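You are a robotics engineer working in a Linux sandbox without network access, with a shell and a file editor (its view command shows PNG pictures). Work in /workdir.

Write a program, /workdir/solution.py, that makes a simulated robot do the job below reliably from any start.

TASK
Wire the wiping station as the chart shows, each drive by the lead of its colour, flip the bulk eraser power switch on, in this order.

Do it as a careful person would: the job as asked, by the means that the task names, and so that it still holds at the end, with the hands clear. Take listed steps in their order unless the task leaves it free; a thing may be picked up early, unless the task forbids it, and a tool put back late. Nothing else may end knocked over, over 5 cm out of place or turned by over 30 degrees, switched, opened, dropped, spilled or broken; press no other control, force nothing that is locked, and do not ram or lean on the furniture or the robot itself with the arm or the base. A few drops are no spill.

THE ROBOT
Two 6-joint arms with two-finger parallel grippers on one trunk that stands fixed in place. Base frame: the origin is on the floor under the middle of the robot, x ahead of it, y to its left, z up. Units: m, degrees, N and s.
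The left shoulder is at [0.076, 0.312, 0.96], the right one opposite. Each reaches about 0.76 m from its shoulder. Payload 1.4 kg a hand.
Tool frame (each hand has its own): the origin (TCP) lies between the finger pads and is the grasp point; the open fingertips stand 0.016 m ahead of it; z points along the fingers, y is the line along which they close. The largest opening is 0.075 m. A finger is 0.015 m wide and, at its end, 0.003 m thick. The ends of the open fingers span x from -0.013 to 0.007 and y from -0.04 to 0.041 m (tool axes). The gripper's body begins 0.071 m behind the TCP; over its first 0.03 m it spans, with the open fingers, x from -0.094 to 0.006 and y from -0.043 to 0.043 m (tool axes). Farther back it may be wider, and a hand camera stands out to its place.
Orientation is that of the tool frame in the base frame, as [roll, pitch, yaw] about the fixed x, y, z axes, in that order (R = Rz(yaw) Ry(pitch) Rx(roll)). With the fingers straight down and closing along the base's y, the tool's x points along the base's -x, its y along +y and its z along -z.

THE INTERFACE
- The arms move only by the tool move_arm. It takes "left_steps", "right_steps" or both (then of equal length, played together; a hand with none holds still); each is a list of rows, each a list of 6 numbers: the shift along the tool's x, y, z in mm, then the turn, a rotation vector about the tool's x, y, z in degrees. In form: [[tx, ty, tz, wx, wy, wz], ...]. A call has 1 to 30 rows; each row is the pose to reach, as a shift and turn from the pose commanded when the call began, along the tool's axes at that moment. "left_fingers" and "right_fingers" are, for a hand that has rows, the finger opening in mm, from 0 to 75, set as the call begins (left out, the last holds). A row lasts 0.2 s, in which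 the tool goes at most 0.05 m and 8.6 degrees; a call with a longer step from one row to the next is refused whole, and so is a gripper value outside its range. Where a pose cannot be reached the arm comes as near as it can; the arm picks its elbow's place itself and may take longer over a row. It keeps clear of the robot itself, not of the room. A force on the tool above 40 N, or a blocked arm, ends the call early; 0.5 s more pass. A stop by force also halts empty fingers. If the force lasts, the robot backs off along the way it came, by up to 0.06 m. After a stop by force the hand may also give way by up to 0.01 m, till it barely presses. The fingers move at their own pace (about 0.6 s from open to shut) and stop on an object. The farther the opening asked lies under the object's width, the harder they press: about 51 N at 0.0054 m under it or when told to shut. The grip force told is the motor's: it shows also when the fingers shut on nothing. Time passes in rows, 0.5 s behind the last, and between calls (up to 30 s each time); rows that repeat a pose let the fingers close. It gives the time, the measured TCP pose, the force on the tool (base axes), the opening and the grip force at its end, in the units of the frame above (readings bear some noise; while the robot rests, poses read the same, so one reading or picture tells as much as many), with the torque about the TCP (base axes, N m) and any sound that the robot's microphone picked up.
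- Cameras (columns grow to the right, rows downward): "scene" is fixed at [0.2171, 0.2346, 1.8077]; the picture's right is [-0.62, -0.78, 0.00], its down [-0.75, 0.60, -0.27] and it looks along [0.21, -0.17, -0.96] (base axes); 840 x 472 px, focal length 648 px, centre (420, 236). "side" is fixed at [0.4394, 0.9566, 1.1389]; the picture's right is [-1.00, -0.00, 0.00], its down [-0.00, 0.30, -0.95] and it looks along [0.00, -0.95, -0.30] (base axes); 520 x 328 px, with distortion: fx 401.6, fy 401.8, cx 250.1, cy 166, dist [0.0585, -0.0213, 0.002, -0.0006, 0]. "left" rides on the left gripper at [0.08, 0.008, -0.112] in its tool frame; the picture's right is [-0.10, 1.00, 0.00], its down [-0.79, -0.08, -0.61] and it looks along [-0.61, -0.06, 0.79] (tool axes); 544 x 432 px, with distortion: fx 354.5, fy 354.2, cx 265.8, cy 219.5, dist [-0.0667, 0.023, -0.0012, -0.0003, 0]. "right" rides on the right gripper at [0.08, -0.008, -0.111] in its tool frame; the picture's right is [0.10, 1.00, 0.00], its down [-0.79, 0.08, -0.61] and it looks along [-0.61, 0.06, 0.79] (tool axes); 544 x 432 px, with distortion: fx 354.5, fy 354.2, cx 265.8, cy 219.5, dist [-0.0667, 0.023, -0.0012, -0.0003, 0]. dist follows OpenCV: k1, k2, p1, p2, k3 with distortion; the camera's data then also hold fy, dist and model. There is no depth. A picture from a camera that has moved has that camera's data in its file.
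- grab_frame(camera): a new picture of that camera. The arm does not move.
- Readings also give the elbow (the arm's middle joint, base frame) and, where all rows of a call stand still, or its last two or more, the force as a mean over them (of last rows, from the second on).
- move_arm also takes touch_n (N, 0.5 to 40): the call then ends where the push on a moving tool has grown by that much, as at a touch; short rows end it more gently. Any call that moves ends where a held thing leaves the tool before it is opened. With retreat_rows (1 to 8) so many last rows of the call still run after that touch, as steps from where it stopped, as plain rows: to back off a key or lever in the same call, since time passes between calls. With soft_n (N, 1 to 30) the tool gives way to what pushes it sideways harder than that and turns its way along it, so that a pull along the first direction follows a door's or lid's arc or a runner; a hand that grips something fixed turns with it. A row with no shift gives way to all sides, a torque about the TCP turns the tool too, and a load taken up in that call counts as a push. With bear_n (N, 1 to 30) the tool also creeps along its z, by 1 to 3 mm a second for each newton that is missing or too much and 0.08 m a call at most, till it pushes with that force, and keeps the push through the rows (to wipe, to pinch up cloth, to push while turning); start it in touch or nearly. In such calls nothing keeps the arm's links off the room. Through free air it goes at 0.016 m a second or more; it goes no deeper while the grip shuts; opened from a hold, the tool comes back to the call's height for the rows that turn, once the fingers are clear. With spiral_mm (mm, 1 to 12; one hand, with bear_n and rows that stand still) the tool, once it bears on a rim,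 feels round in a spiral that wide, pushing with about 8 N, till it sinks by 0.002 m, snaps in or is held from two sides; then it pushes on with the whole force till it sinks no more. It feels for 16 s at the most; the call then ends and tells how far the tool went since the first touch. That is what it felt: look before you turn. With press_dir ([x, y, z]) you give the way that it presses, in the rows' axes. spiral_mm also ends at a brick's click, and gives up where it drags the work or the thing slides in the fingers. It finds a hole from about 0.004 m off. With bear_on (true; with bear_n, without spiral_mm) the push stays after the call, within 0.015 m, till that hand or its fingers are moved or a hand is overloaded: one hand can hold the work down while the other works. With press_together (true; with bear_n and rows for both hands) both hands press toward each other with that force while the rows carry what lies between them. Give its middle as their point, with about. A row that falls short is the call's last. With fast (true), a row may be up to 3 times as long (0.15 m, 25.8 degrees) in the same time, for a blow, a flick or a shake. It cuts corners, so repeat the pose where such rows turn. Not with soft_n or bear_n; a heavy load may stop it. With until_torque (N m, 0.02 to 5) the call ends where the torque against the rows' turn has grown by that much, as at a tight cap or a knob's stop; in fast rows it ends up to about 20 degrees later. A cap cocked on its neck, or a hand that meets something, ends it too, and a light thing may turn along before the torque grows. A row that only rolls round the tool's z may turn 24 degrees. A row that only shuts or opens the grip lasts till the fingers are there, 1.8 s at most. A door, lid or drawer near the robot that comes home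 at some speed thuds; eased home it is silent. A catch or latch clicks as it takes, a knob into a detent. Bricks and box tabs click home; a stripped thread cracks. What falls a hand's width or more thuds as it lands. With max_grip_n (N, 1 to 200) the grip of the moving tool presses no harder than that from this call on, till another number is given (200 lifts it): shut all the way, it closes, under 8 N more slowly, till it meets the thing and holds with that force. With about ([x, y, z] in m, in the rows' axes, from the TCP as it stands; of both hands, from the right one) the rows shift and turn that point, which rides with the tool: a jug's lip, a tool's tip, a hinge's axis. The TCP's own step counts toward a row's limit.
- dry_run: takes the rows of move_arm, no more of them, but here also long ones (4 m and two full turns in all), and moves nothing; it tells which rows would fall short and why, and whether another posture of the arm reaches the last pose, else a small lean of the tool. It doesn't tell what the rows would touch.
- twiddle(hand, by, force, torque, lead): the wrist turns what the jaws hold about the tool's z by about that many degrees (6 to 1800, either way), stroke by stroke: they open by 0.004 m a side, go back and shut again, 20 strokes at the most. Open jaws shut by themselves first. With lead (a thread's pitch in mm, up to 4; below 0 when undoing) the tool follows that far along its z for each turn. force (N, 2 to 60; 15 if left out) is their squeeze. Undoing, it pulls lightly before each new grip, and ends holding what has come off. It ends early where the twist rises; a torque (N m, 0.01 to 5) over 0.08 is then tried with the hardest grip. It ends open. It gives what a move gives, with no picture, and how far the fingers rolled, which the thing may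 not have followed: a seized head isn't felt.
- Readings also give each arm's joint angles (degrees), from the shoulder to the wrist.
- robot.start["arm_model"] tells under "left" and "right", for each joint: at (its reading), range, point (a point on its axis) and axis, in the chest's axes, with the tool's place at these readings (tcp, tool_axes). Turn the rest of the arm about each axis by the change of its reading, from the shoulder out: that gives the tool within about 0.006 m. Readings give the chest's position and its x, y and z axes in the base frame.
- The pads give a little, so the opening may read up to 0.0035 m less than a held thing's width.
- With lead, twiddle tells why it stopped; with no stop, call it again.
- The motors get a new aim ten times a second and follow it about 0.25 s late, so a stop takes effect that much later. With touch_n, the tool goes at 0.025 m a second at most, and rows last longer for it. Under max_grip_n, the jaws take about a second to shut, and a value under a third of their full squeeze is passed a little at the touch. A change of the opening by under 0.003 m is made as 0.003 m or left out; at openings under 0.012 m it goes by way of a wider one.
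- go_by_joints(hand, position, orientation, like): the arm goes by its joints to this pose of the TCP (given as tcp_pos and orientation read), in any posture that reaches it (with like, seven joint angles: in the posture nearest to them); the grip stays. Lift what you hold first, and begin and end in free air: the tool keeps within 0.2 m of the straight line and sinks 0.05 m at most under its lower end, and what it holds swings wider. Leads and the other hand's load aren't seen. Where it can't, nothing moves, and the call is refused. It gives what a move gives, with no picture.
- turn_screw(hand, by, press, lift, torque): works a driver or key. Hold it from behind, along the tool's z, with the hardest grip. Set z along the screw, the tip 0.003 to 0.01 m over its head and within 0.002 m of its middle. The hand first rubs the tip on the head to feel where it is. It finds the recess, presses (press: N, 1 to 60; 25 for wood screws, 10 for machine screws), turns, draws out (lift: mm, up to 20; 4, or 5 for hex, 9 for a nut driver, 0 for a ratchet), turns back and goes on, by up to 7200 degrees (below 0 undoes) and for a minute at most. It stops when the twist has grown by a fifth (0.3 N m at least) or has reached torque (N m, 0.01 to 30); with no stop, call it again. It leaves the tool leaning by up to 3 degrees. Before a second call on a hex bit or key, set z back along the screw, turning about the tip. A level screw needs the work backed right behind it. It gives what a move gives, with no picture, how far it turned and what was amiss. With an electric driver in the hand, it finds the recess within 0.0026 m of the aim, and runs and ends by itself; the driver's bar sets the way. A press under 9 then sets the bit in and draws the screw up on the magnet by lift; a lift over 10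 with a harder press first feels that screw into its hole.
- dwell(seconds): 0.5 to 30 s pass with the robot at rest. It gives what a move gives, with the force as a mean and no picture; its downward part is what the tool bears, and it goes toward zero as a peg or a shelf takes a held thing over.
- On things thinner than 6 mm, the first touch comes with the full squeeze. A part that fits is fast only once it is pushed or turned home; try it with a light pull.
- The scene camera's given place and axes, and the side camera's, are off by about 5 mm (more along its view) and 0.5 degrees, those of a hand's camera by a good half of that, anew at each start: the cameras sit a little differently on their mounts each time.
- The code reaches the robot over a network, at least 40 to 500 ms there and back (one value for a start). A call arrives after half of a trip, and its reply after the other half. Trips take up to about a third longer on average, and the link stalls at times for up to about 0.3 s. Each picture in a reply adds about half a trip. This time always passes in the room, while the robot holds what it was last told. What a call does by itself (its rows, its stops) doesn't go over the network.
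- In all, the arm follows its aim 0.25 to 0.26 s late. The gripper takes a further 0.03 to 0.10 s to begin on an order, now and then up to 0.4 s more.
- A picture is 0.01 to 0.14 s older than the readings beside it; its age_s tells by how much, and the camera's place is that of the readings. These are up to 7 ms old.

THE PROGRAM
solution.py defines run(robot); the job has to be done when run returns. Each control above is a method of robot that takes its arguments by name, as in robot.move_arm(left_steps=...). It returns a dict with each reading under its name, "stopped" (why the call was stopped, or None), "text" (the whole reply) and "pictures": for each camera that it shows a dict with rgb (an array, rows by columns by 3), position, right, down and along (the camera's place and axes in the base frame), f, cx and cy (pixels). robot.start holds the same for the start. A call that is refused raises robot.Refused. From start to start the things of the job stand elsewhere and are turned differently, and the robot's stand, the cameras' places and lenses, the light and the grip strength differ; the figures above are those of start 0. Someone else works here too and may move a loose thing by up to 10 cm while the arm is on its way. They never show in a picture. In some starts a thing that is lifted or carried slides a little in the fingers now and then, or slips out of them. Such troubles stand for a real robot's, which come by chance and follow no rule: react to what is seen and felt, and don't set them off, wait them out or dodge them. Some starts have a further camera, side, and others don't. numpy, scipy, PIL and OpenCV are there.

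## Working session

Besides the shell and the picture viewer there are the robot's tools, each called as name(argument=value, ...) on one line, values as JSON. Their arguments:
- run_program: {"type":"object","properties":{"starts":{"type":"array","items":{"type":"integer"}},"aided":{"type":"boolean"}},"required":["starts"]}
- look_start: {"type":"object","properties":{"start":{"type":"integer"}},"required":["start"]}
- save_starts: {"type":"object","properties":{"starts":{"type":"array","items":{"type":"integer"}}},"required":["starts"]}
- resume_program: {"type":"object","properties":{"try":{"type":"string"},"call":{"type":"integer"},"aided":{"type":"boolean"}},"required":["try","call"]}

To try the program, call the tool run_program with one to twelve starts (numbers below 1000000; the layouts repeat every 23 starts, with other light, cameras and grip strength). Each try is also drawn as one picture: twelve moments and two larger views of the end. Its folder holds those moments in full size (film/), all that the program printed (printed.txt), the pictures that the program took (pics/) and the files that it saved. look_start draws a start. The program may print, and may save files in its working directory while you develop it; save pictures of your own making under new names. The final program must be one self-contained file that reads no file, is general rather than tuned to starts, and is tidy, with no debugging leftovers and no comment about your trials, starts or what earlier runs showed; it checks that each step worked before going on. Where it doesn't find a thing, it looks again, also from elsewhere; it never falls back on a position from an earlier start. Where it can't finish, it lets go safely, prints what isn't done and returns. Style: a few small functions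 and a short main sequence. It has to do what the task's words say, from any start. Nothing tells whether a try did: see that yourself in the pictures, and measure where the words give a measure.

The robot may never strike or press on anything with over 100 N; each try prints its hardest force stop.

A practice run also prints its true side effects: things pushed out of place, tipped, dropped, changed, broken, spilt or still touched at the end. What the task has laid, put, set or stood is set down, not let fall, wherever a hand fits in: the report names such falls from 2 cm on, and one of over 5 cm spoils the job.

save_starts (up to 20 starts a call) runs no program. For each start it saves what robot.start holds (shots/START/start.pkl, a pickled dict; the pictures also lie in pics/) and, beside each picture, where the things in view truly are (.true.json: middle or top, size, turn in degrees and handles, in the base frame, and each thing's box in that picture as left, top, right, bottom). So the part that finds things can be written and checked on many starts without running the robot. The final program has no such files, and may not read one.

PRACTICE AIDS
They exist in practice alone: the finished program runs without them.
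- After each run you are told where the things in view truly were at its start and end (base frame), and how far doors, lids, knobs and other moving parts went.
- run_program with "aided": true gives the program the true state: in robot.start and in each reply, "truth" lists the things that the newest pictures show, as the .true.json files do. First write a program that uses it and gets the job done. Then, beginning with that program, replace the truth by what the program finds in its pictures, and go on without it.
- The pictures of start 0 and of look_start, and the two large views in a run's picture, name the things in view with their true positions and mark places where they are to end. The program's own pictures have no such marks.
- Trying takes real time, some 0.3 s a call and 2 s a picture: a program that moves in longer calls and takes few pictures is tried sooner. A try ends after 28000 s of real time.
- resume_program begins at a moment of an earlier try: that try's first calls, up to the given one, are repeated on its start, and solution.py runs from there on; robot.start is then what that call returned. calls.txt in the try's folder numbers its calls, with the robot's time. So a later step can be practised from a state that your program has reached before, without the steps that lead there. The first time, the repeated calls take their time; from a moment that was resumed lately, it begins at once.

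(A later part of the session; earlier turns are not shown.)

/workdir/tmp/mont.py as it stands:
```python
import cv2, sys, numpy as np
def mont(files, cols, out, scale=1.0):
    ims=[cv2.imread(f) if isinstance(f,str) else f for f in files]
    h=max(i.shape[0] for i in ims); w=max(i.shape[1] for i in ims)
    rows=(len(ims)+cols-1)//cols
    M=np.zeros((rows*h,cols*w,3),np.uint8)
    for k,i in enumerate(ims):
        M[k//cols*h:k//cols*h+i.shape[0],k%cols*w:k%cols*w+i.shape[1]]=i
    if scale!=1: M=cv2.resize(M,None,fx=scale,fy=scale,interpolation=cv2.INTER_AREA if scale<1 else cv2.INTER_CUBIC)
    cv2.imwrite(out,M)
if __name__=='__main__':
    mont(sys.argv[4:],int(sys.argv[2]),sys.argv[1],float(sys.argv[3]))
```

```bash
cd /workdir; cat devx.py dv.py tmp/show.py; for s in 0 1; do echo "=== $s"; grep -v '^  #' runs/023_start$s/log.txt | cut -c1-200; done
```

```text
import sys, os, pickle, time
np.set_printoptions(precision=4, suppress=True, linewidth=170)
CAP=230
class Stop(BaseException): pass
class Rec:
    """wraps the robot: records replies, logs calls"""
    def __init__(s,robot,verbose=True):
        s.r=robot; s.start=robot.start; s.Refused=robot.Refused; s.last=robot.start; s.n=0; s.t0=time.time(); s.verbose=verbose; s.tag=''; s.truth=[]
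        s.f=open('rec.pkl','wb'); pickle.dump(('start',{},robot.start),s.f)
        n=os.getcwd().split('start')[-1]; s.first=1-2*(int(n)%2) if n.isdigit() else 1
    def __getattr__(s,name):
        def call(**k):
            f,names=sys._getframe(1),[]
            while f: names.append(f.f_code.co_name); f=f.f_back
            where=[n for n in names if n not in('look','look_past_fingers','approach','play','move','grip','together','wait','anchor')][0]
            if s.last['t']>CAP and not os.environ.get('FAKE'): raise Stop
            try: r=getattr(s.r,name)(**k)
            except s.Refused as e: print('REFUSED',name,where,str(e)[:200]); raise
            s.n+=1
            pickle.dump((name,k,{a:b for a,b in r.items() if a!='pictures'}),s.f); s.f.flush()
            if 'left_tcp_pos' in r:
                s.last=r
                hs=[h for h in ('left','right') if h+'_steps' in k or k.get('hand')==h]
                if s.verbose: print(f"  #{s.n} {name[:4]} t={r['t']} ({time.time()-s.t0:.0f}s)",*[f"{h[0]}:{r[h+'_tcp_pos']} w={r[h+'_grip_width']} F={r[h+'_ft_force']}" for h in hs],where,r['stopped'] or '',r.get('heard') or '')
                if r['stopped'] or r.get('heard') not in(None,'','snap','click'): print('EVENT',s.n,where,r['stopped'],r.get('heard'))
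            if name=='grab_frame':
                tr=r.get('truth') or []; s.truth=tr['things'] if isinstance(tr,dict) else tr
                s.tag=f"{s.n:03d}_{k['camera'][0]}{where}"+('' if 'look_past_fingers' not in names else 'A' if s.last[k['camera']+'_grip_width']<.03 else 'B')
                pics={c:dict(p,rgb=cv2.imencode('.jpg',p['rgb'],[cv2.IMWRITE_JPEG_QUALITY,97,cv2.IMWRITE_JPEG_SAMPLING_FACTOR,cv2.IMWRITE_JPEG_SAMPLING_FACTOR_444])[1]) for c,p in r['pictures'].items()}
                pickle.dump(dict(r,pictures=pics,last={a:b for a,b in s.last.items() if a!='pictures'},tag=s.tag),open(f"p{s.tag}.pkl",'wb'))
            return r
        return call
    def near(s,col,T):
        P=[t for t in s.truth if t['name']==col+' drive plug']
        if not P: return ''
        t=min(P,key=lambda t:np.linalg.norm(t['centre']-T[:3,3])); return f"TRUE {t['centre']} y{(t['yaw']-90+90)%180-90:.0f} t{t['tilt']}"
    def check(s,name,arms,*rest):
        print('CHECK',name,s.n,arms.state['t']); pickle.dump(({k:v for k,v in arms.__dict__.items() if k not in('robot','state')},[dict(vars(x)) if isinstance(x,Station) else x for x in rest]),open(f'c{s.n:03d}_{name}.pkl','wb'))
def restore(rb,f):
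    d,rest=pickle.load(open(f,'rb')); a=Arms.__new__(Arms); a.__dict__.update(d); a.robot=rb; a.state=rb.start
    st=Station(); st.__dict__.update(rest[0]); return (a,st,*rest[1:])
job_run=run
def run(robot):
    if not os.environ.get('FAKE'): sys.stdout=open('log.txt','w',buffering=1)
    try: job_run(Rec(robot,not os.environ.get('FAKE')))
    except Stop: print('CAPPED')
import pickle,sys,glob,json,time
sys.path.insert(0,'/workdir/tmp')
from vis import *
from mont import mont
np.set_printoptions(precision=4,suppress=True,linewidth=170)
MOUNT={'left':frame([.08,.008,-.1115],rot(-28.4137,-31.3697,91.7637)),'right':frame([.08,-.008,-.1115],rot(-30.543,-27.7075,81.0959))}
def startview(n,side):
    s=pickle.load(open(f'/workdir/shots/{n}/start.pkl','rb')); return View(s['pictures'][side],MOUNT[side])
def load(f):
    r=pickle.load(open(f,'rb')); side,p=list(r['pictures'].items())[0]
    if p['rgb'].ndim<3: p['rgb']=cv2.imdecode(p['rgb'],1)
    return side,p,r
class Draw:
    def __init__(s,v,k=2,gamma=1): s.v=v; s.k=k; s.im=cv2.resize(((np.clip(v.rgb,0,255)[::-1,::-1,::-1]/255)**gamma*255).astype('u1'),None,fx=k,fy=k,interpolation=cv2.INTER_CUBIC)
    def uv(s,u): return (np.array(s.v.rgb.shape[1::-1])-.5-np.asarray(u))*s.k-.5
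    def dots(s,U,c=(255,0,255),r=1):
        for u in s.uv(U).reshape(-1,2): cv2.circle(s.im,tuple(int(a) for a in np.clip(u*16,-1e6,1e6)),int(r*16),c,-1,cv2.LINE_AA,4)
        return s
    def line(s,U,c=(255,0,255),closed=False): cv2.polylines(s.im,[np.int32(s.uv(U)*16)],closed,c,1,cv2.LINE_AA,4); return s
    def crop(s,u,w,h):
        c=s.uv(u); s.im=cv2.getRectSubPix(s.im,(w,h),(float(int(c[0]))+.5,float(int(c[1]))+.5)); return s
    def text(s,t,y=14):
        cv2.putText(s.im,t,(3,y),0,.45,(0,0,0),3); cv2.putText(s.im,t,(3,y),0,.45,(0,255,255),1); return s
def drawfit(d,parts,pose,c=(255,0,255)):
    ends,n,w,col=outline(d.v,parts,pose)
    for e in ends: d.dots(d.v.pixels(at(pose,e.mean(0))),c,1.2)
    return d
def bundle(views,poses,partsf,P,Psig,spread,reaches=(8,6,4,3,3,2,2),groups=None,verbose=False):
    """joint fit of shape params P (parts=partsf(P,i)) and per-group pose changes"""
    P0=np.array(P,float); P=P0.copy(); Psig=np.array(Psig,float); spread=np.array(spread,float); groups=groups or list(range(len(views))); G=max(groups)+1
    X=np.zeros((G,6)); k=len(P)
    for reach in reaches:
        H=np.diag(np.r_[1/Psig**2,np.tile(1/spread**2,G)]); g=H@np.r_[P0-P,-X.ravel()]; rs=[]
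        for i,v in enumerate(views):
            x=X[groups[i]]; T=moved(poses[i],x); parts=partsf(P,i); ends,n,w,col=outline(v,parts,T)
            if len(ends)<3: continue
            tab=evidence(v,T,ends,n,col,reach/40); s=np.arange(-40,41)*reach/40
            j=(tab*np.exp(-.5*(s/reach*1.5)**2)).argmax(1); d=s[j]; w=w*tab[np.arange(len(j)),j]**2*(abs(j-40)<38)/(1+(d/(reach/3))**2)*2
            V=np.concatenate([p[0] for p in parts]); m=ends.mean(1)
            # barycentric of mids on vertex pairs
            W=np.zeros((len(m),len(V))); o=0; best=np.full(len(m),9.)
            for c,_ in parts:
                for a in range(len(c)):
                    e=c-c[a]; L=(e**2).sum(1)+1e-15; t=((m-c[a])@e.T/L).clip(0,1); dist=norm(c[a]+t[...,None]*e-m[:,None],axis=2); b=dist.argmin(1); db=dist.min(1)
                    for q in np.where(db<best)[0]: best[q]=db[q]; W[q]=0; W[q,o+a]+=1-t[q,b[q]]; W[q,o+b[q]]+=t[q,b[q]]
                o+=len(c)
            f=lambda P,x:(v.pixels(at(moved(poses[i],x),W@np.concatenate([p[0] for p in partsf(P,i)])))*n).sum(1)
            f0=f(P,x); J=np.zeros((len(m),k+6*G))
            for a in range(k): J[:,a]=(f(P+np.eye(k)[a]*1e-5,x)-f0)/1e-5
            for a in range(6): J[:,k+6*groups[i]+a]=(f(P,x+np.eye(6)[a]*1e-5)-f0)/1e-5
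            H+=J.T@(J*w[:,None]); g+=J.T@(w*d); rs+=list(d)
        dx=np.linalg.solve(H,g); P+=dx[:k]; X+=dx[k:].reshape(G,6)
        if verbose: print(reach,len(rs),np.median(np.abs(rs)).round(2),(P*1000).round(2))
    return P,X,[moved(T,X[g]) for T,g in zip(poses,groups)]
def calib(pic,side,w=.075):
    v=View(pic,MOUNT[side]); v.free[330:]=0
    T,q=fit(v,fingers(w),v.hand,[.003,.003,.004,.3,.3,.3],(25,8,3)); return inv(v.hand)@T,q
_cal={}
def runview(f):
    import os; side,p,r=load(f); d=os.path.dirname(f)
    if (d,side) not in _cal:
        s=pickle.load(open(d+'/rec.pkl','rb'))[2]; _cal[d,side]=calib(s['pictures'][side],side)[0]
    v=View(p,MOUNT[side],_cal[d,side],r['last'][side+'_grip_width']); v.r=r; v.side=side; v.name=f.replace('runs/','').replace('.pkl','').replace('start',''); return v
def merged(fa):
    import re
    n=int(re.search(r'p(\d+)_',fa).group(1)); fb=glob.glob(fa.replace(f'p{n:03d}',f'p{n+2:03d}').replace('A.pkl','B.pkl'))[0]
    shut,view=runview(fa),runview(fb)
    both,fill=shut.free*view.free>0,shut.free>view.free
    view.rgb[fill],view.free[fill]=shut.rgb[fill]*view.rgb[both].mean(0)/shut.rgb[both].mean(0),1
    return view
def recs(d):
    F=open(d+'/rec.pkl','rb')
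    while 1:
        try: yield pickle.load(F)
        except EOFError: return
def posed(r,k): return frame(r[k+'_tcp_pos'],Rotation.from_euler('xyz',r[k+'_orientation'],degrees=True).as_matrix())
def commands(d):
    """call number -> (side -> list of commanded poses), reply"""
    aim={}; out={}
    for n,(name,k,r) in enumerate(recs(d)):
        rows={}
        if name=='go_by_joints': aim[k['hand']]=frame(k['position'],Rotation.from_euler('xyz',k['orientation'],degrees=True).as_matrix())
        for s in SIDES:
            if s+'_steps' in k:
                rows[s]=[aim[s]@frame(np.array(x[:3])/1000,rot(x[3:])) for x in k[s+'_steps']]; aim[s]=rows[s][-1]
        out[n]=rows,r
    return out
import sys,pickle,cv2,glob,numpy as np
sys.path.insert(0,'/workdir/tmp')
from mont import mont
def img(f,flip=True):
    r=pickle.load(open(f,'rb')); k,p=list(r['pictures'].items())[0]; im=(p['rgb'] if p['rgb'].ndim==3 else cv2.imdecode(p['rgb'],1))[...,::-1]
    if flip and k in('left','right'): im=im[::-1,::-1]
    im=im.copy()
    if k=='scene': im=cv2.resize(im,(544,306),interpolation=cv2.INTER_AREA)
    cv2.putText(im,f.replace('runs/','').replace('.pkl',''),(3,14),0,.5,(0,0,0),3); cv2.putText(im,f.replace('runs/','').replace('.pkl',''),(3,14),0,.5,(0,255,255),1)
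    return im
if __name__=='__main__':
    mont([img(f) for f in sys.argv[3:]],int(sys.argv[1]),'/workdir/tmp/a.png',float(sys.argv[2]))
=== 0
survey left [0.5914 0.0484 0.8429] [ 1.2121  0.3115 -1.5252] ['red', 'yellow', 'green', 'blue', 'white', 'orange'] 1.067846762977905 [0.4873 0.0504 0.7678] [ 1.2302  0.3795 -7.5121] 6
chart ['yellow', 'blue', 'red', 'orange', 'green', 'white']
survey right [0.5937 0.0612 0.8513] [-1.8818 -1.4732  3.3265] ['red', 'yellow', 'green', 'blue', 'white', 'orange'] 1.0431626271746328 [0.4926 0.0503 0.7729] [-1.7579 -1.5642 -2.6183] 6
plan left yellow [0.364  0.382  0.7545] 0.08000000000000004 0.04 [  1.8 101.3   0. ]
  touch 0.7374 off [ 0.0003 -0.0022  0.    ] 36.0
  pinched 0.0021
  hang [0.3998 0.0407 0.8893] 48 2 [1.06 1.23] TRUE [0.394, 0.033, 0.889] y44 t4
  hang [0.3949 0.0345 0.8882] 57 1 [1.09 1.21] TRUE [0.39, 0.03, 0.884] y43 t4
  hang [0.3952 0.0341 0.8859] 43 3 [1.18 1.2 ] TRUE [0.389, 0.031, 0.883] y43 t4
  hang [0.3946 0.0354 0.8859] 43 3 [1.11 1.19] TRUE [0.389, 0.031, 0.882] y42 t4
CAUGHT 0.0161 -0.3 TRUE [0.389, 0.03, 0.881] y42 t4
  comb -0.005 0.0078 -0.0045 0.0055
  comb -0.02 0.0132 -0.0073 0.0055
  hang [ 0.3878 -0.006   0.8471] -54 7 [0.95 1.23] TRUE [0.381, 0.0, 0.855] y-64 t9
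  hang [0.3843 0.0011 0.8551] -63 7 [1.03 1.18] TRUE [0.381, 0.002, 0.856] y-64 t8
  hang [0.3849 0.0022 0.8546] -61 7 [1.03 1.21] TRUE [0.381, 0.002, 0.856] y-64 t8
CAUGHT 0.0161 -1.9 TRUE [0.382, 0.003, 0.855] y-62 t3
CHECK both 63 80.2
   yellow drive 066_lgauge q 1.03 miss [-52.9   4.3  29.1] [ 0.7  2.  -0.3]  TRUE [0.538, 0.12, 0.892] y-2 t1
   yellow drive 068_lgauge q 0.97 miss [-5.4  2.7 15.9] [0.2 0.1 0.5]  TRUE [0.585, 0.119, 0.879] y-1 t1
   held -1.8999999999999981 0.0161
   yellow drive 070_lland q 0.91 miss [1.4 1.7 0.4] [0.  0.3 0.2]  TRUE [0.591, 0.118, 0.866] y-1 t1
      depths [2.25] miss [ 3.7  1.7 -0. ]
   yellow drive 072_lland q 0.89 miss [ 4.8  1.8 -0. ] [0.2 0.5 0.1]  TRUE [0.592, 0.118, 0.866] y-1 t0
      depths [2.25 2.25] miss [ 4.8  1.8 -0. ]
   yellow drive 074_lland q 0.93 miss [ 6.7 -0.6 -0.1] [0.  0.2 0.3]  TRUE [0.594, 0.116, 0.866] y-1 t0
      depths [2.25 2.25 1.5 ] miss [ 6.7 -0.6 -0.1]
   yellow drive 076_ldraw_back q 0.92 miss [ 0.5  0.2 -3.8] [-0.5 -0.6  0.8]  TRUE [0.588, 0.116, 0.862] y0 t1
SEAT 17 snap
   yellow drive 078_lseat q 0.9 miss [ 0.6  0.1 -8.8] [-0.1 -0.7  0. ] snap TRUE [0.588, 0.116, 0.857] y-1 t1
   yellow hub 083_rgauge q 0.96 miss [-47.3  -4.7  26.8] [0.  1.  2.6]  TRUE [0.446, 0.143, 0.817] y-3 t3
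   yellow hub 085_rgauge q 0.99 miss [ 9.3  2.5 28.5] [ 2.  -0.9 -0.5]  TRUE [0.502, 0.143, 0.818] y-6 t5
   held -0.29999999999999816 0.0161
   yellow hub 087_rland q 0.97 miss [ 5.2 -3.4 -0.4] [-0.3  0.4  0. ]  TRUE [0.497, 0.139, 0.79] y-6 t3
      depths [-2.55] miss [ 2.6 -3.4 -0. ]
   yellow hub 089_rland q 1.01 miss [ 4.2 -0.2 -0. ] [-0.5  0.6  0.1]  TRUE [0.499, 0.142, 0.79] y-6 t3
      depths [-2.55 -2.7 ] miss [ 4.2 -0.2 -0. ]
   yellow hub 091_rdraw_back q 1.01 miss [-1.3  0.  -2.5] [-1.  -0.1 -0.3]  TRUE [0.493, 0.143, 0.787] y-6 t4
SEAT 17 
   yellow hub 093_rseat q 0.97 miss [-1.1 -0.2 -5.1] [ 0.9 -0.6  0.1]  TRUE [0.493, 0.142, 0.784] y-6 t4
SEAT 22 snap
   yellow hub 095_rseat q 0.98 miss [-1.8  0.  -8.3] [0.6 0.9 0.2] snap TRUE [0.493, 0.142, 0.781] y-6 t3
CHECK done 98 135.5
plan left green [0.402  0.265  0.7529] 0.06000000000000003 0.02 [ 2.4 26.7  0. ]
  touch 0.7382 off [ 0.0035 -0.0016  0.    ] 22.22434821781667
  pinched 0.0021
  hang [0.4033 0.0355 0.8863] 51 22 [1.09 0.68] TRUE [0.397, 0.027, 0.888] y47 t20
  hang [0.3999 0.0366 0.8834] 52 22 [1.14 1.1 ] TRUE [0.393, 0.03, 0.882] y47 t20
  comb -0.005 0.0073 -0.0001 0.006
  comb -0.02 0.0102 -0.0007 0.006
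  hang [0.3918 0.042  0.8569] 34 21 [1.08 0.78] TRUE [0.384, 0.039, 0.857] y29 t21
  hang [0.3907 0.0442 0.8594] 29 24 [0.96 0.95] TRUE [0.384, 0.038, 0.857] y29 t21
  comb -0.005 0.0055 -0.0015 0.0049
  comb -0.02 0.0068 -0.0015 0.0049
  comb -0.035 0.0156 -0.0035 0.0049
  hang [0.3923 0.0599 0.8387] 112 19 [0.95 0.83] TRUE [0.377, 0.043, 0.847] y28 t20
  present [  0.   0. -30.] [ 0.0027 -0.0299  0.0363]
  hang [0.3771 0.0256 0.8804] 0 5 [1.23 1.2 ] TRUE [0.371, 0.016, 0.886] y-4 t20
  present [ 0.  0. 45.] [ 0.0179  0.0044 -0.0054]
  hang [0.4071 0.0329 0.8714] 49 22 [0.95 0.73] TRUE [0.395, 0.022, 0.873] y40 t20
  hang [0.4015 0.0262 0.8776] 71 23 [1.05 1.12] TRUE [0.396, 0.023, 0.873] y40 t20
  hang [0.4031 0.029  0.8718] 48 21 [1.15 1.18] TRUE [0.396, 0.023, 0.873] y40 t20
  hang [0.398  0.0228 0.8784] 57 23 [1.01 1.01] TRUE [0.396, 0.023, 0.873] y40 t20
  hang [0.4007 0.0248 0.8759] 54 22 [1.13 1.15] TRUE [0.396, 0.022, 0.873] y40 t20
  comb -0.005 0.0133 -0.0068 0.006
  hang [0.4043 0.0301 0.8709] 47 23 [1.05 0.65] TRUE [0.394, 0.022, 0.872] y39 t21
CAPPED
=== 1
survey left [0.5643 0.0637 0.8374] [-0.2529  1.4713  1.084 ] ['red', 'yellow', 'green', 'blue', 'white', 'orange'] 1.1356728746327216 [0.4454 0.063  0.7644] [-0.1486  1.4922  9.3211] 5
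chart ['yellow', 'blue', 'red', 'orange', 'green', 'white']
survey right [0.5638 0.0712 0.8462] [ 5.5188  0.5201 -1.2941] ['red', 'yellow', 'green', 'blue', 'white', 'orange'] 1.034153093290205 [0.4452 0.0831 0.7734] [5.5887 0.1366 6.959 ] 6
plan right white [ 0.392  -0.27    0.7604] 0.07800000000000004 0.04 [  2. -90.   0.]
  touch 0.741 off [-0.0001 -0.0002  0.    ] 36.0
  pinched 0.002
  hang [0.4032 0.022  0.8532] -38 2 [1.2  0.59] TRUE [0.405, 0.027, 0.853] y-41 t5
  hang [0.397  0.0304 0.8474] -41 3 [1.28 0.74] TRUE [0.398, 0.03, 0.847] y-40 t4
  hang [0.397  0.0293 0.8462] -41 4 [1.28 0.81] TRUE [0.397, 0.03, 0.846] y-40 t4
CAUGHT 0.016 -2.1 TRUE [0.397, 0.03, 0.844] y-38 t1
  comb -0.005 0.0127 -0.0034 0.0059
  hang [0.3814 0.0472 0.88  ] 95 19 [1.13 0.55] TRUE [0.389, 0.04, 0.864] y-80 t14
  hang [0.3768 0.0415 0.8767] 100 18 [1.14 0.74] TRUE [0.39, 0.039, 0.865] y-80 t14
  hang [0.3809 0.0407 0.8763] 100 17 [1.11 0.71] TRUE [0.39, 0.038, 0.865] y-80 t14
  comb -0.005 0.0126 -0.0022 0.0055
  hang [0.3805 0.0473 0.8757] 97 18 [1.16 0.68] TRUE [0.388, 0.038, 0.86] y-77 t14
  hang [0.3771 0.044  0.8718] 109 17 [1.11 0.6 ] TRUE [0.389, 0.039, 0.861] y-77 t14
  present [  0.   0. -20.] [ 0.0179 -0.014   0.0032]
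  hang [0.4262 0.0178 0.8892] 83 18 [1.08 0.55] TRUE [0.433, 0.011, 0.879] y80 t15
  hang [0.425  0.0175 0.8902] 82 16 [1.06 0.7 ] TRUE [0.434, 0.01, 0.88] y80 t14
CAUGHT 0.0 -0.3 TRUE [0.425, 0.034, 0.879] y87 t14
  comb -0.005 0.0185 -0.0024 0.0055
  hang [0.4299 0.0315 0.8774] -14 16 [0.84 0.47] TRUE [0.432, 0.014, 0.869] y82 t13
  hang [0.4275 0.0282 0.8737] 6 19 [0.99 0.51] TRUE [0.433, 0.014, 0.869] y82 t13
  hang [0.4338 0.0284 0.8671] 73 13 [0.89 0.49] TRUE [0.433, 0.014, 0.869] y82 t13
  hang [0.4876 0.0384 0.8352] 87 9 [0.78 0.57] TRUE [0.433, 0.015, 0.869] y82 t13
  hang [0.427  0.0292 0.875 ] 76 16 [1.11 0.7 ] TRUE [0.433, 0.015, 0.869] y82 t13
  hang [0.4234 0.021  0.8799] 88 17 [1.12 0.59] TRUE [0.433, 0.015, 0.869] y82 t13
  hang [0.4235 0.0207 0.879 ] 87 16 [1.05 0.68] TRUE [0.433, 0.015, 0.869] y82 t13
CAUGHT 0.0 -1.5 TRUE [0.423, 0.038, 0.868] y88 t12
  comb -0.005 0.019 -0.0019 0.0055
  hang [0.4279 0.0342 0.8779] -15 16 [0.87 0.51] TRUE [0.433, 0.02, 0.866] y82 t13
  hang [0.4629 0.0699 0.843 ] 113 13 [0.74 0.51] TRUE [0.433, 0.02, 0.866] y82 t13
  hang [0.4235 0.0301 0.8823] 81 18 [1.15 0.6 ] TRUE [0.433, 0.02, 0.866] y82 t13
  hang [0.4225 0.0252 0.8776] 83 17 [1.13 0.6 ] TRUE [0.433, 0.02, 0.866] y82 t13
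  hang [0.4255 0.025  0.8779] 83 17 [1.1  0.73] TRUE [0.434, 0.02, 0.866] y82 t13
CAUGHT 0.0 3.3 TRUE [0.426, 0.039, 0.866] y87 t12
  comb -0.005 0.0183 -0.0022 0.0051
  hang [0.423  0.0294 0.8801] 10 19 [1.01 0.55] TRUE [0.434, 0.023, 0.865] y82 t13
  hang [0.4198 0.0341 0.8737] 80 16 [1.23 0.62] TRUE [0.434, 0.023, 0.865] y82 t13
  hang [0.4225 0.0285 0.8761] 85 17 [1.09 0.52] TRUE [0.434, 0.023, 0.865] y82 t13
  hang [0.4235 0.0284 0.8751] 84 16 [1.13 0.81] TRUE [0.434, 0.023, 0.865] y82 t13
CAUGHT 0.0 -0.3 TRUE [0.423, 0.044, 0.865] y89 t13
  comb -0.005 0.018 -0.0023 0.0059
LAY DOWN left
CHECK done 179 213.6
plan right blue [ 0.5952 -0.1935  0.7608] None 0.021 [11.4 61.8 20. ]
plan right blue [ 0.5932 -0.1945  0.7608] None 0.022 [11.4 61.7 20. ]
CAPPED
```

```bash
cd /workdir; for s in 2 7 8; do echo "=== $s"; grep -v '^  #' runs/023_start$s/log.txt | grep -v '^survey\|^chart' | cut -c1-170; done
```

```text
=== 2
plan left yellow [0.381 0.231 0.765] 0.07800000000000004 0.026 [  2.1 102.9   0. ]
  touch 0.7423 off [0.0021 0.0011 0.    ] 33.645739014819995
  pinched 0.0023
  hang [0.4219 0.0603 0.8681] 63 3 [0.72 0.94] TRUE [0.408, 0.04, 0.878] y46 t3
  hang [0.4092 0.0456 0.8755] 40 4 [0.76 1.03] TRUE [0.406, 0.04, 0.875] y46 t4
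  hang [0.4095 0.0422 0.8769] 37 3 [0.75 0.97] TRUE [0.405, 0.04, 0.874] y46 t4
CAUGHT 0.0165 -4.9 TRUE [0.405, 0.038, 0.872] y41 t3
  hang [0.4108 0.0425 0.8708] 54 5 [0.64 0.91] TRUE [0.404, 0.04, 0.871] y45 t4
  hang [0.4112 0.05   0.8684] 41 6 [0.73 0.93] TRUE [0.403, 0.04, 0.871] y45 t4
  hang [0.4092 0.0449 0.8705] 48 4 [0.72 0.97] TRUE [0.403, 0.04, 0.87] y45 t4
  hang [0.4121 0.0472 0.8688] 37 5 [0.71 0.98] TRUE [0.403, 0.04, 0.87] y45 t4
  hang [0.4073 0.043  0.8721] 31 3 [0.66 0.99] TRUE [0.403, 0.04, 0.87] y45 t4
  hang [0.4038 0.0404 0.8745] 34 3 [0.76 0.9 ] TRUE [0.403, 0.04, 0.87] y45 t4
CAUGHT 0.0168 -0.9 TRUE [0.402, 0.04, 0.87] y32 t3
  hang [0.4096 0.0428 0.868 ] 62 4 [0.62 0.93] TRUE [0.402, 0.039, 0.87] y45 t4
  hang [0.4061 0.045  0.87  ] 40 4 [0.78 1.01] TRUE [0.402, 0.039, 0.87] y45 t4
  hang [0.4065 0.0406 0.8736] 35 4 [0.73 0.96] TRUE [0.402, 0.039, 0.87] y45 t4
  hang [0.4034 0.0402 0.8741] 33 3 [0.76 1.  ] TRUE [0.402, 0.039, 0.87] y45 t4
CAUGHT 0.0174 0.1 TRUE [0.402, 0.038, 0.87] y44 t2
  hang [0.4077 0.0416 0.8693] 64 5 [0.64 0.91] TRUE [0.401, 0.039, 0.87] y45 t4
  hang [0.4049 0.0444 0.8703] 51 5 [0.82 0.96] TRUE [0.401, 0.038, 0.87] y45 t4
  hang [0.4061 0.0436 0.8712] 56 5 [0.71 1.02] TRUE [0.401, 0.038, 0.87] y45 t4
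CAUGHT 0.0162 2.3 TRUE [0.399, 0.033, 0.872] y59 t4
  comb -0.005 0.0181 -0.005 0.0055
  hang [ 0.3856 -0.0096  0.8746] -59 4 [0.96 1.12] TRUE [0.384, 0.002, 0.854] y-75 t7
  hang [ 0.3796 -0.0165  0.8717] -71 5 [0.97 1.19] TRUE [0.383, 0.001, 0.854] y-75 t7
  hang [ 0.3818 -0.0172  0.8693] -88 5 [0.92 1.2 ] TRUE [0.383, 0.001, 0.854] y-75 t7
  hang [ 0.3819 -0.0136  0.8661] -67 4 [0.94 1.19] TRUE [0.383, 0.0, 0.854] y-75 t7
  hang [ 0.3795 -0.0156  0.8716] -63 4 [0.91 1.15] TRUE [0.383, 0.0, 0.855] y-75 t7
  hang [ 0.379  -0.0178  0.8719] -85 5 [0.94 1.22] TRUE [0.383, 0.0, 0.855] y-75 t7
  hang [ 0.3813 -0.0123  0.8692] -88 5 [0.95 1.25] TRUE [0.383, 0.0, 0.855] y-75 t7
  hang [ 0.3817 -0.0147  0.8667] -65 4 [0.95 1.25] TRUE [0.383, 0.0, 0.855] y-75 t7
  hang [ 0.3778 -0.0144  0.8733] -62 5 [0.98 1.14] TRUE [0.382, 0.0, 0.855] y-75 t7
  hang [ 0.3782 -0.0175  0.8731] -85 6 [0.96 1.22] TRUE [0.382, 0.0, 0.855] y-75 t7
  comb -0.005 0.0185 -0.0032 0.0055
  hang [ 0.3867 -0.0169  0.871 ] -58 4 [1.  1.1] TRUE [0.385, -0.004, 0.851] y-77 t6
  hang [ 0.3782 -0.0178  0.8704] -71 5 [0.95 1.12] TRUE [0.384, -0.005, 0.851] y-77 t6
  hang [ 0.3818 -0.0192  0.8674] -79 4 [0.97 1.25] TRUE [0.384, -0.005, 0.851] y-77 t6
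CAUGHT 0.0162 3.9 TRUE [0.388, -0.002, 0.856] y-79 t5
CHECK both 136 189.8
   yellow drive 139_lgauge q 0.95 miss [-41.5 -11.8  30.8] [-0.8  1.3  0.7]  TRUE [0.54, 0.113, 0.901] y-5 t4
   yellow drive 141_lgauge q 0.94 miss [ -2.3 -10.4  22.8] [-0.3  0.4 -0.9]  TRUE [0.579, 0.112, 0.893] y-6 t5
   held 3.500000000000003 0.0162
   yellow drive 143_lland q 0.86 miss [  4.1 -10.3  -0.8] [-0.  -0.  -1.8]  TRUE [0.585, 0.111, 0.865] y-7 t5
      depths [-5.7] miss [ -1.4 -10.1   0. ]
   yellow drive 145_lland q 0.84 miss [ 1.7 -6.3 -0.2] [-0.2  0.4 -2.8]  TRUE [0.588, 0.115, 0.865] y-8 t5
      depths [-5.7 -6. ] miss [ 1.7 -6.3 -0.2]
   yellow drive 147_lland q 0.85 miss [ 3.8 -5.6 -0.2] [-0.4  0.4 -3.3]  TRUE [0.59, 0.115, 0.865] y-9 t5
      depths [-5.7 -6.  -6. ] miss [ 3.6 -5.6 -0.2]
   yellow drive 149_lland q 0.83 miss [ 5.5 -4.9 -0.2] [-0.4  0.3 -3.5]  TRUE [0.592, 0.116, 0.866] y-9 t5
      depths [-5.7 -6.  -6.  -6. ] miss [ 5.3 -4.9 -0.2]
   yellow drive 151_lgauge q 0.93 miss [-33.7   7.7  37.1] [ 0.  -0.2 -1.1]  TRUE [0.554, 0.132, 0.902] y-6 t6
   yellow drive 153_lgauge q 0.9 miss [ 2.3 -3.7 27.3] [-0.2 -0.8 -1. ]  TRUE [0.589, 0.117, 0.893] y-6 t6
   held 3.9000000000000004 0.0159
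   yellow drive 155_lland q 0.82 miss [ 4.4 -0.7 -0.8] [-0.4  0.5 -3.4]  TRUE [0.586, 0.121, 0.866] y-9 t5
      depths [-5.1] miss [-0.6 -0.4 -0. ]
   yellow drive 157_lland q 0.81 miss [ 4.  -0.5 -0.3] [-0.4  0.4 -3.7]  TRUE [0.59, 0.121, 0.865] y-9 t5
      depths [-5.1 -6. ] miss [ 4.  -0.5 -0.3]
CAPPED
=== 7
plan right white [ 0.379  -0.259   0.7698] 0.08000000000000004 0.03 [  1.9 -88.7   0. ]
  touch 0.7417 off [0.002  0.0001 0.    ] 36.0
  pinched 0.0024
  hang [0.4383 0.0153 0.8668] -62 3 [1.26 0.79] TRUE [0.438, 0.017, 0.872] y-52 t9
  hang [ 0.4303 -0.003   0.8438] -140 7 [0.27 0.11] TRUE [0.402, 0.021, 0.867] y-47 t3
  hang [ 0.5161 -0.0091  0.8081] -142 4 [0.77 0.57] TRUE [0.402, 0.021, 0.865] y-47 t3
  hang [0.4002 0.0235 0.8624] -44 4 [1.24 0.59] TRUE [0.401, 0.021, 0.864] y-46 t4
  hang [0.401  0.0226 0.8605] -47 4 [1.24 0.74] TRUE [0.4, 0.02, 0.862] y-46 t4
CAUGHT 0.0161 -1.7 TRUE [0.4, 0.021, 0.861] y-47 t2
  comb -0.005 0.0152 -0.0046 0.0059
  hang [0.3861 0.0537 0.8836] 85 4 [1.05 0.65] TRUE [0.384, 0.037, 0.858] y71 t8
  hang [0.3867 0.0572 0.8764] 68 2 [1.06 0.62] TRUE [0.383, 0.038, 0.858] y71 t8
  hang [0.3834 0.0572 0.8801] 66 4 [1.1  0.66] TRUE [0.383, 0.038, 0.858] y71 t8
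CAUGHT 0.0259 8.3 TRUE [0.38, 0.039, 0.865] y60 t2
  comb -0.005 0.013 -0.0029 0.0053
  hang [0.3835 0.0524 0.8852] 62 3 [1.08 0.73] TRUE [0.383, 0.038, 0.858] y69 t6
  hang [0.3827 0.0587 0.8812] 59 3 [1.07 0.78] TRUE [0.383, 0.039, 0.858] y69 t6
  hang [0.3827 0.0599 0.8805] 73 4 [1.08 0.7 ] TRUE [0.383, 0.039, 0.858] y69 t6
  hang [0.3851 0.0589 0.8783] 79 3 [1.13 0.77] TRUE [0.383, 0.039, 0.858] y69 t6
CAUGHT 0.0266 5.7 TRUE [0.387, 0.046, 0.866] y67 t6
  comb -0.005 0.0149 -0.002 0.0059
  hang [0.3906 0.0672 0.8779] 53 2 [1.04 0.81] TRUE [0.384, 0.04, 0.857] y69 t6
  hang [0.3831 0.0592 0.8805] 73 5 [1.18 0.62] TRUE [0.383, 0.041, 0.857] y69 t6
  hang [0.3855 0.0605 0.878 ] 78 3 [1.13 0.76] TRUE [0.383, 0.041, 0.857] y69 t6
CAUGHT 0.0276 3.1 TRUE [0.385, 0.043, 0.863] y60 t5
  comb -0.005 0.0144 -0.0018 0.0063
  hang [0.39   0.0679 0.8787] 55 3 [1.06 0.79] TRUE [0.384, 0.041, 0.857] y65 t6
  hang [0.3835 0.0609 0.88  ] 68 5 [1.11 0.58] TRUE [0.384, 0.041, 0.857] y65 t6
  hang [0.3866 0.0616 0.8787] 63 3 [1.1  0.74] TRUE [0.384, 0.041, 0.857] y65 t6
CAUGHT 0.0255 7.9 TRUE [0.384, 0.043, 0.863] y60 t4
  comb -0.005 0.0139 -0.0017 0.0056
  hang [0.39  0.065 0.879] 56 2 [1.07 0.78] TRUE [0.385, 0.04, 0.857] y66 t6
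  hang [0.3848 0.0586 0.8803] 68 5 [1.15 0.66] TRUE [0.385, 0.04, 0.857] y66 t6
  hang [0.387  0.0595 0.878 ] 64 2 [1.08 0.75] TRUE [0.385, 0.04, 0.857] y66 t6
CAUGHT 0.0203 1.5 TRUE [0.389, 0.042, 0.861] y47 t2
  comb -0.005 0.0138 -0.0018 0.0059
LAY DOWN left
CAPPED
=== 8
plan left yellow [0.343  0.366  0.7535] 0.08000000000000004 0.021 [  1.7 123.7   0. ]
EVENT 25 touch_table stopped in row 4 (left hand): the force on the tool passed its limit at 40 N (the readings are from after the stop); the commanded pose is now the me
  touch 0.7348 off [ 0.0005 -0.0019  0.0001] 23.71376910459699
EVENT 28 pinch stopped in row 2 (left hand): the force on the tool passed its limit at 40 N (the readings are from after the stop); the commanded pose is now the measured
  pinched 0.0022
  hang [0.3874 0.0349 0.9151] 32 1 [1.03 1.16] TRUE [0.388, 0.021, 0.901] y30 t4
  hang [0.3797 0.0315 0.914 ] 31 8 [1.06 0.85] TRUE [0.383, 0.02, 0.897] y31 t4
  hang [0.38   0.0324 0.9105] 32 8 [1.03 0.9 ] TRUE [0.384, 0.02, 0.894] y29 t4
CAUGHT 0.0162 -0.3 TRUE [0.379, 0.019, 0.894] y28 t5
  comb -0.005 0.0011 -0.0128 0.0058
  comb -0.02 0.0004 -0.0127 0.0058
  comb -0.035 -0.0013 -0.0124 0.0058
  hang [0.5011 0.0166 0.825 ] 32 13 [0.23 0.31] TRUE [0.407, 0.003, 1.017] y-14 t10
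  hang [0.5284 0.0365 0.8088] -135 2 [0.36 0.45] TRUE [0.407, 0.003, 1.018] y-14 t10
  hang [ 0.3081 -0.0674  0.7514] 18 8 [0.51 0.34] TRUE [0.407, 0.003, 1.018] y-14 t10
  hang [0.5031 0.024  0.8326] -143 2 [0.24 0.41] TRUE [0.407, 0.002, 1.018] y-14 t10
  hang [0.5051 0.0144 0.8204] 30 12 [0.22 0.26] TRUE [0.407, 0.002, 1.019] y-14 t10
  comb -0.005 0.0008 -0.0093 0.007
  comb -0.02 -0.0003 -0.0093 0.007
  comb -0.035 -0.001 -0.0092 0.007
  hang [0.501  0.017  0.8252] 30 12 [0.25 0.29] TRUE [0.407, 0.002, 1.02] y-14 t10
  hang [0.5278 0.0385 0.8088] 33 4 [0.31 0.49] TRUE [0.407, 0.002, 1.021] y-14 t10
  hang [ 0.308  -0.0681  0.7626] 25 13 [0.43 0.48] TRUE [0.407, 0.001, 1.021] y-14 t10
  hang [0.5018 0.0237 0.8317] -130 1 [0.28 0.41] TRUE [0.407, 0.001, 1.021] y-14 t10
  hang [0.5044 0.0147 0.8194] 32 12 [0.23 0.3 ] TRUE [0.407, 0.001, 1.022] y-14 t10
  comb -0.005 0.0001 -0.0073 0.0066
  comb -0.02 -0.0 -0.0072 0.0066
  comb -0.035 -0.0022 -0.0072 0.0066
  hang [0.5012 0.017  0.8248] -145 12 [0.25 0.3 ] TRUE [0.407, 0.001, 1.023] y-14 t10
  hang [0.5283 0.0369 0.809 ] -135 2 [0.35 0.43] TRUE [0.407, 0.001, 1.023] y-14 t10
  hang [ 0.3018 -0.0473  0.775 ] 21 4 [0.52 0.48] TRUE [0.407, 0.001, 1.023] y-14 t10
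  hang [0.5008 0.0239 0.8323] -140 1 [0.27 0.37] TRUE [0.407, 0.001, 1.023] y-13 t10
  hang [0.504  0.017  0.8183] 23 6 [0.24 0.3 ] TRUE [0.407, 0.001, 1.023] y-13 t10
  comb -0.005 0.0016 -0.0063 0.006
  comb -0.02 0.0016 -0.0062 0.006
  comb -0.035 -0.0001 -0.0062 0.006
  hang [0.5005 0.0167 0.8256] 29 13 [0.24 0.3 ] TRUE [0.407, 0.0, 1.024] y-13 t10
  hang [0.528  0.0363 0.8093] -133 1 [0.34 0.45] TRUE [0.407, 0.0, 1.024] y-13 t10
  hang [ 0.3028 -0.0447  0.774 ] 11 7 [0.64 0.46] TRUE [0.407, 0.0, 1.024] y-13 t10
  hang [0.5022 0.0247 0.8324] -141 1 [0.28 0.42] TRUE [0.407, 0.0, 1.024] y-13 t10
  hang [0.5034 0.0142 0.8201] 33 14 [0.23 0.31] TRUE [0.407, 0.0, 1.025] y-13 t10
  comb -0.005 0.0009 -0.0052 0.0056
  comb -0.02 -0.0002 -0.0051 0.0056
  comb -0.035 -0.0013 -0.0051 0.0056
  hang [0.5003 0.017  0.8256] 33 13 [0.23 0.28] TRUE [0.407, 0.0, 1.025] y-13 t10
  hang [0.528  0.0364 0.809 ] -134 2 [0.35 0.45] TRUE [0.407, 0.0, 1.025] y-13 t10
  hang [ 0.3075 -0.0707  0.7624] 26 13 [0.46 0.47] TRUE [0.407, 0.0, 1.025] y-13 t10
  hang [0.502  0.0242 0.8296] -139 0 [0.24 0.41] TRUE [0.407, 0.0, 1.025] y-13 t10
  hang [0.5039 0.0142 0.8198] 30 13 [0.23 0.29] TRUE [0.407, 0.0, 1.026] y-13 t10
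  comb -0.005 -0.0001 -0.0045 0.0061
  comb -0.02 0.0002 -0.0045 0.0061
  comb -0.035 -0.0007 -0.0045 0.0061
CAPPED
```

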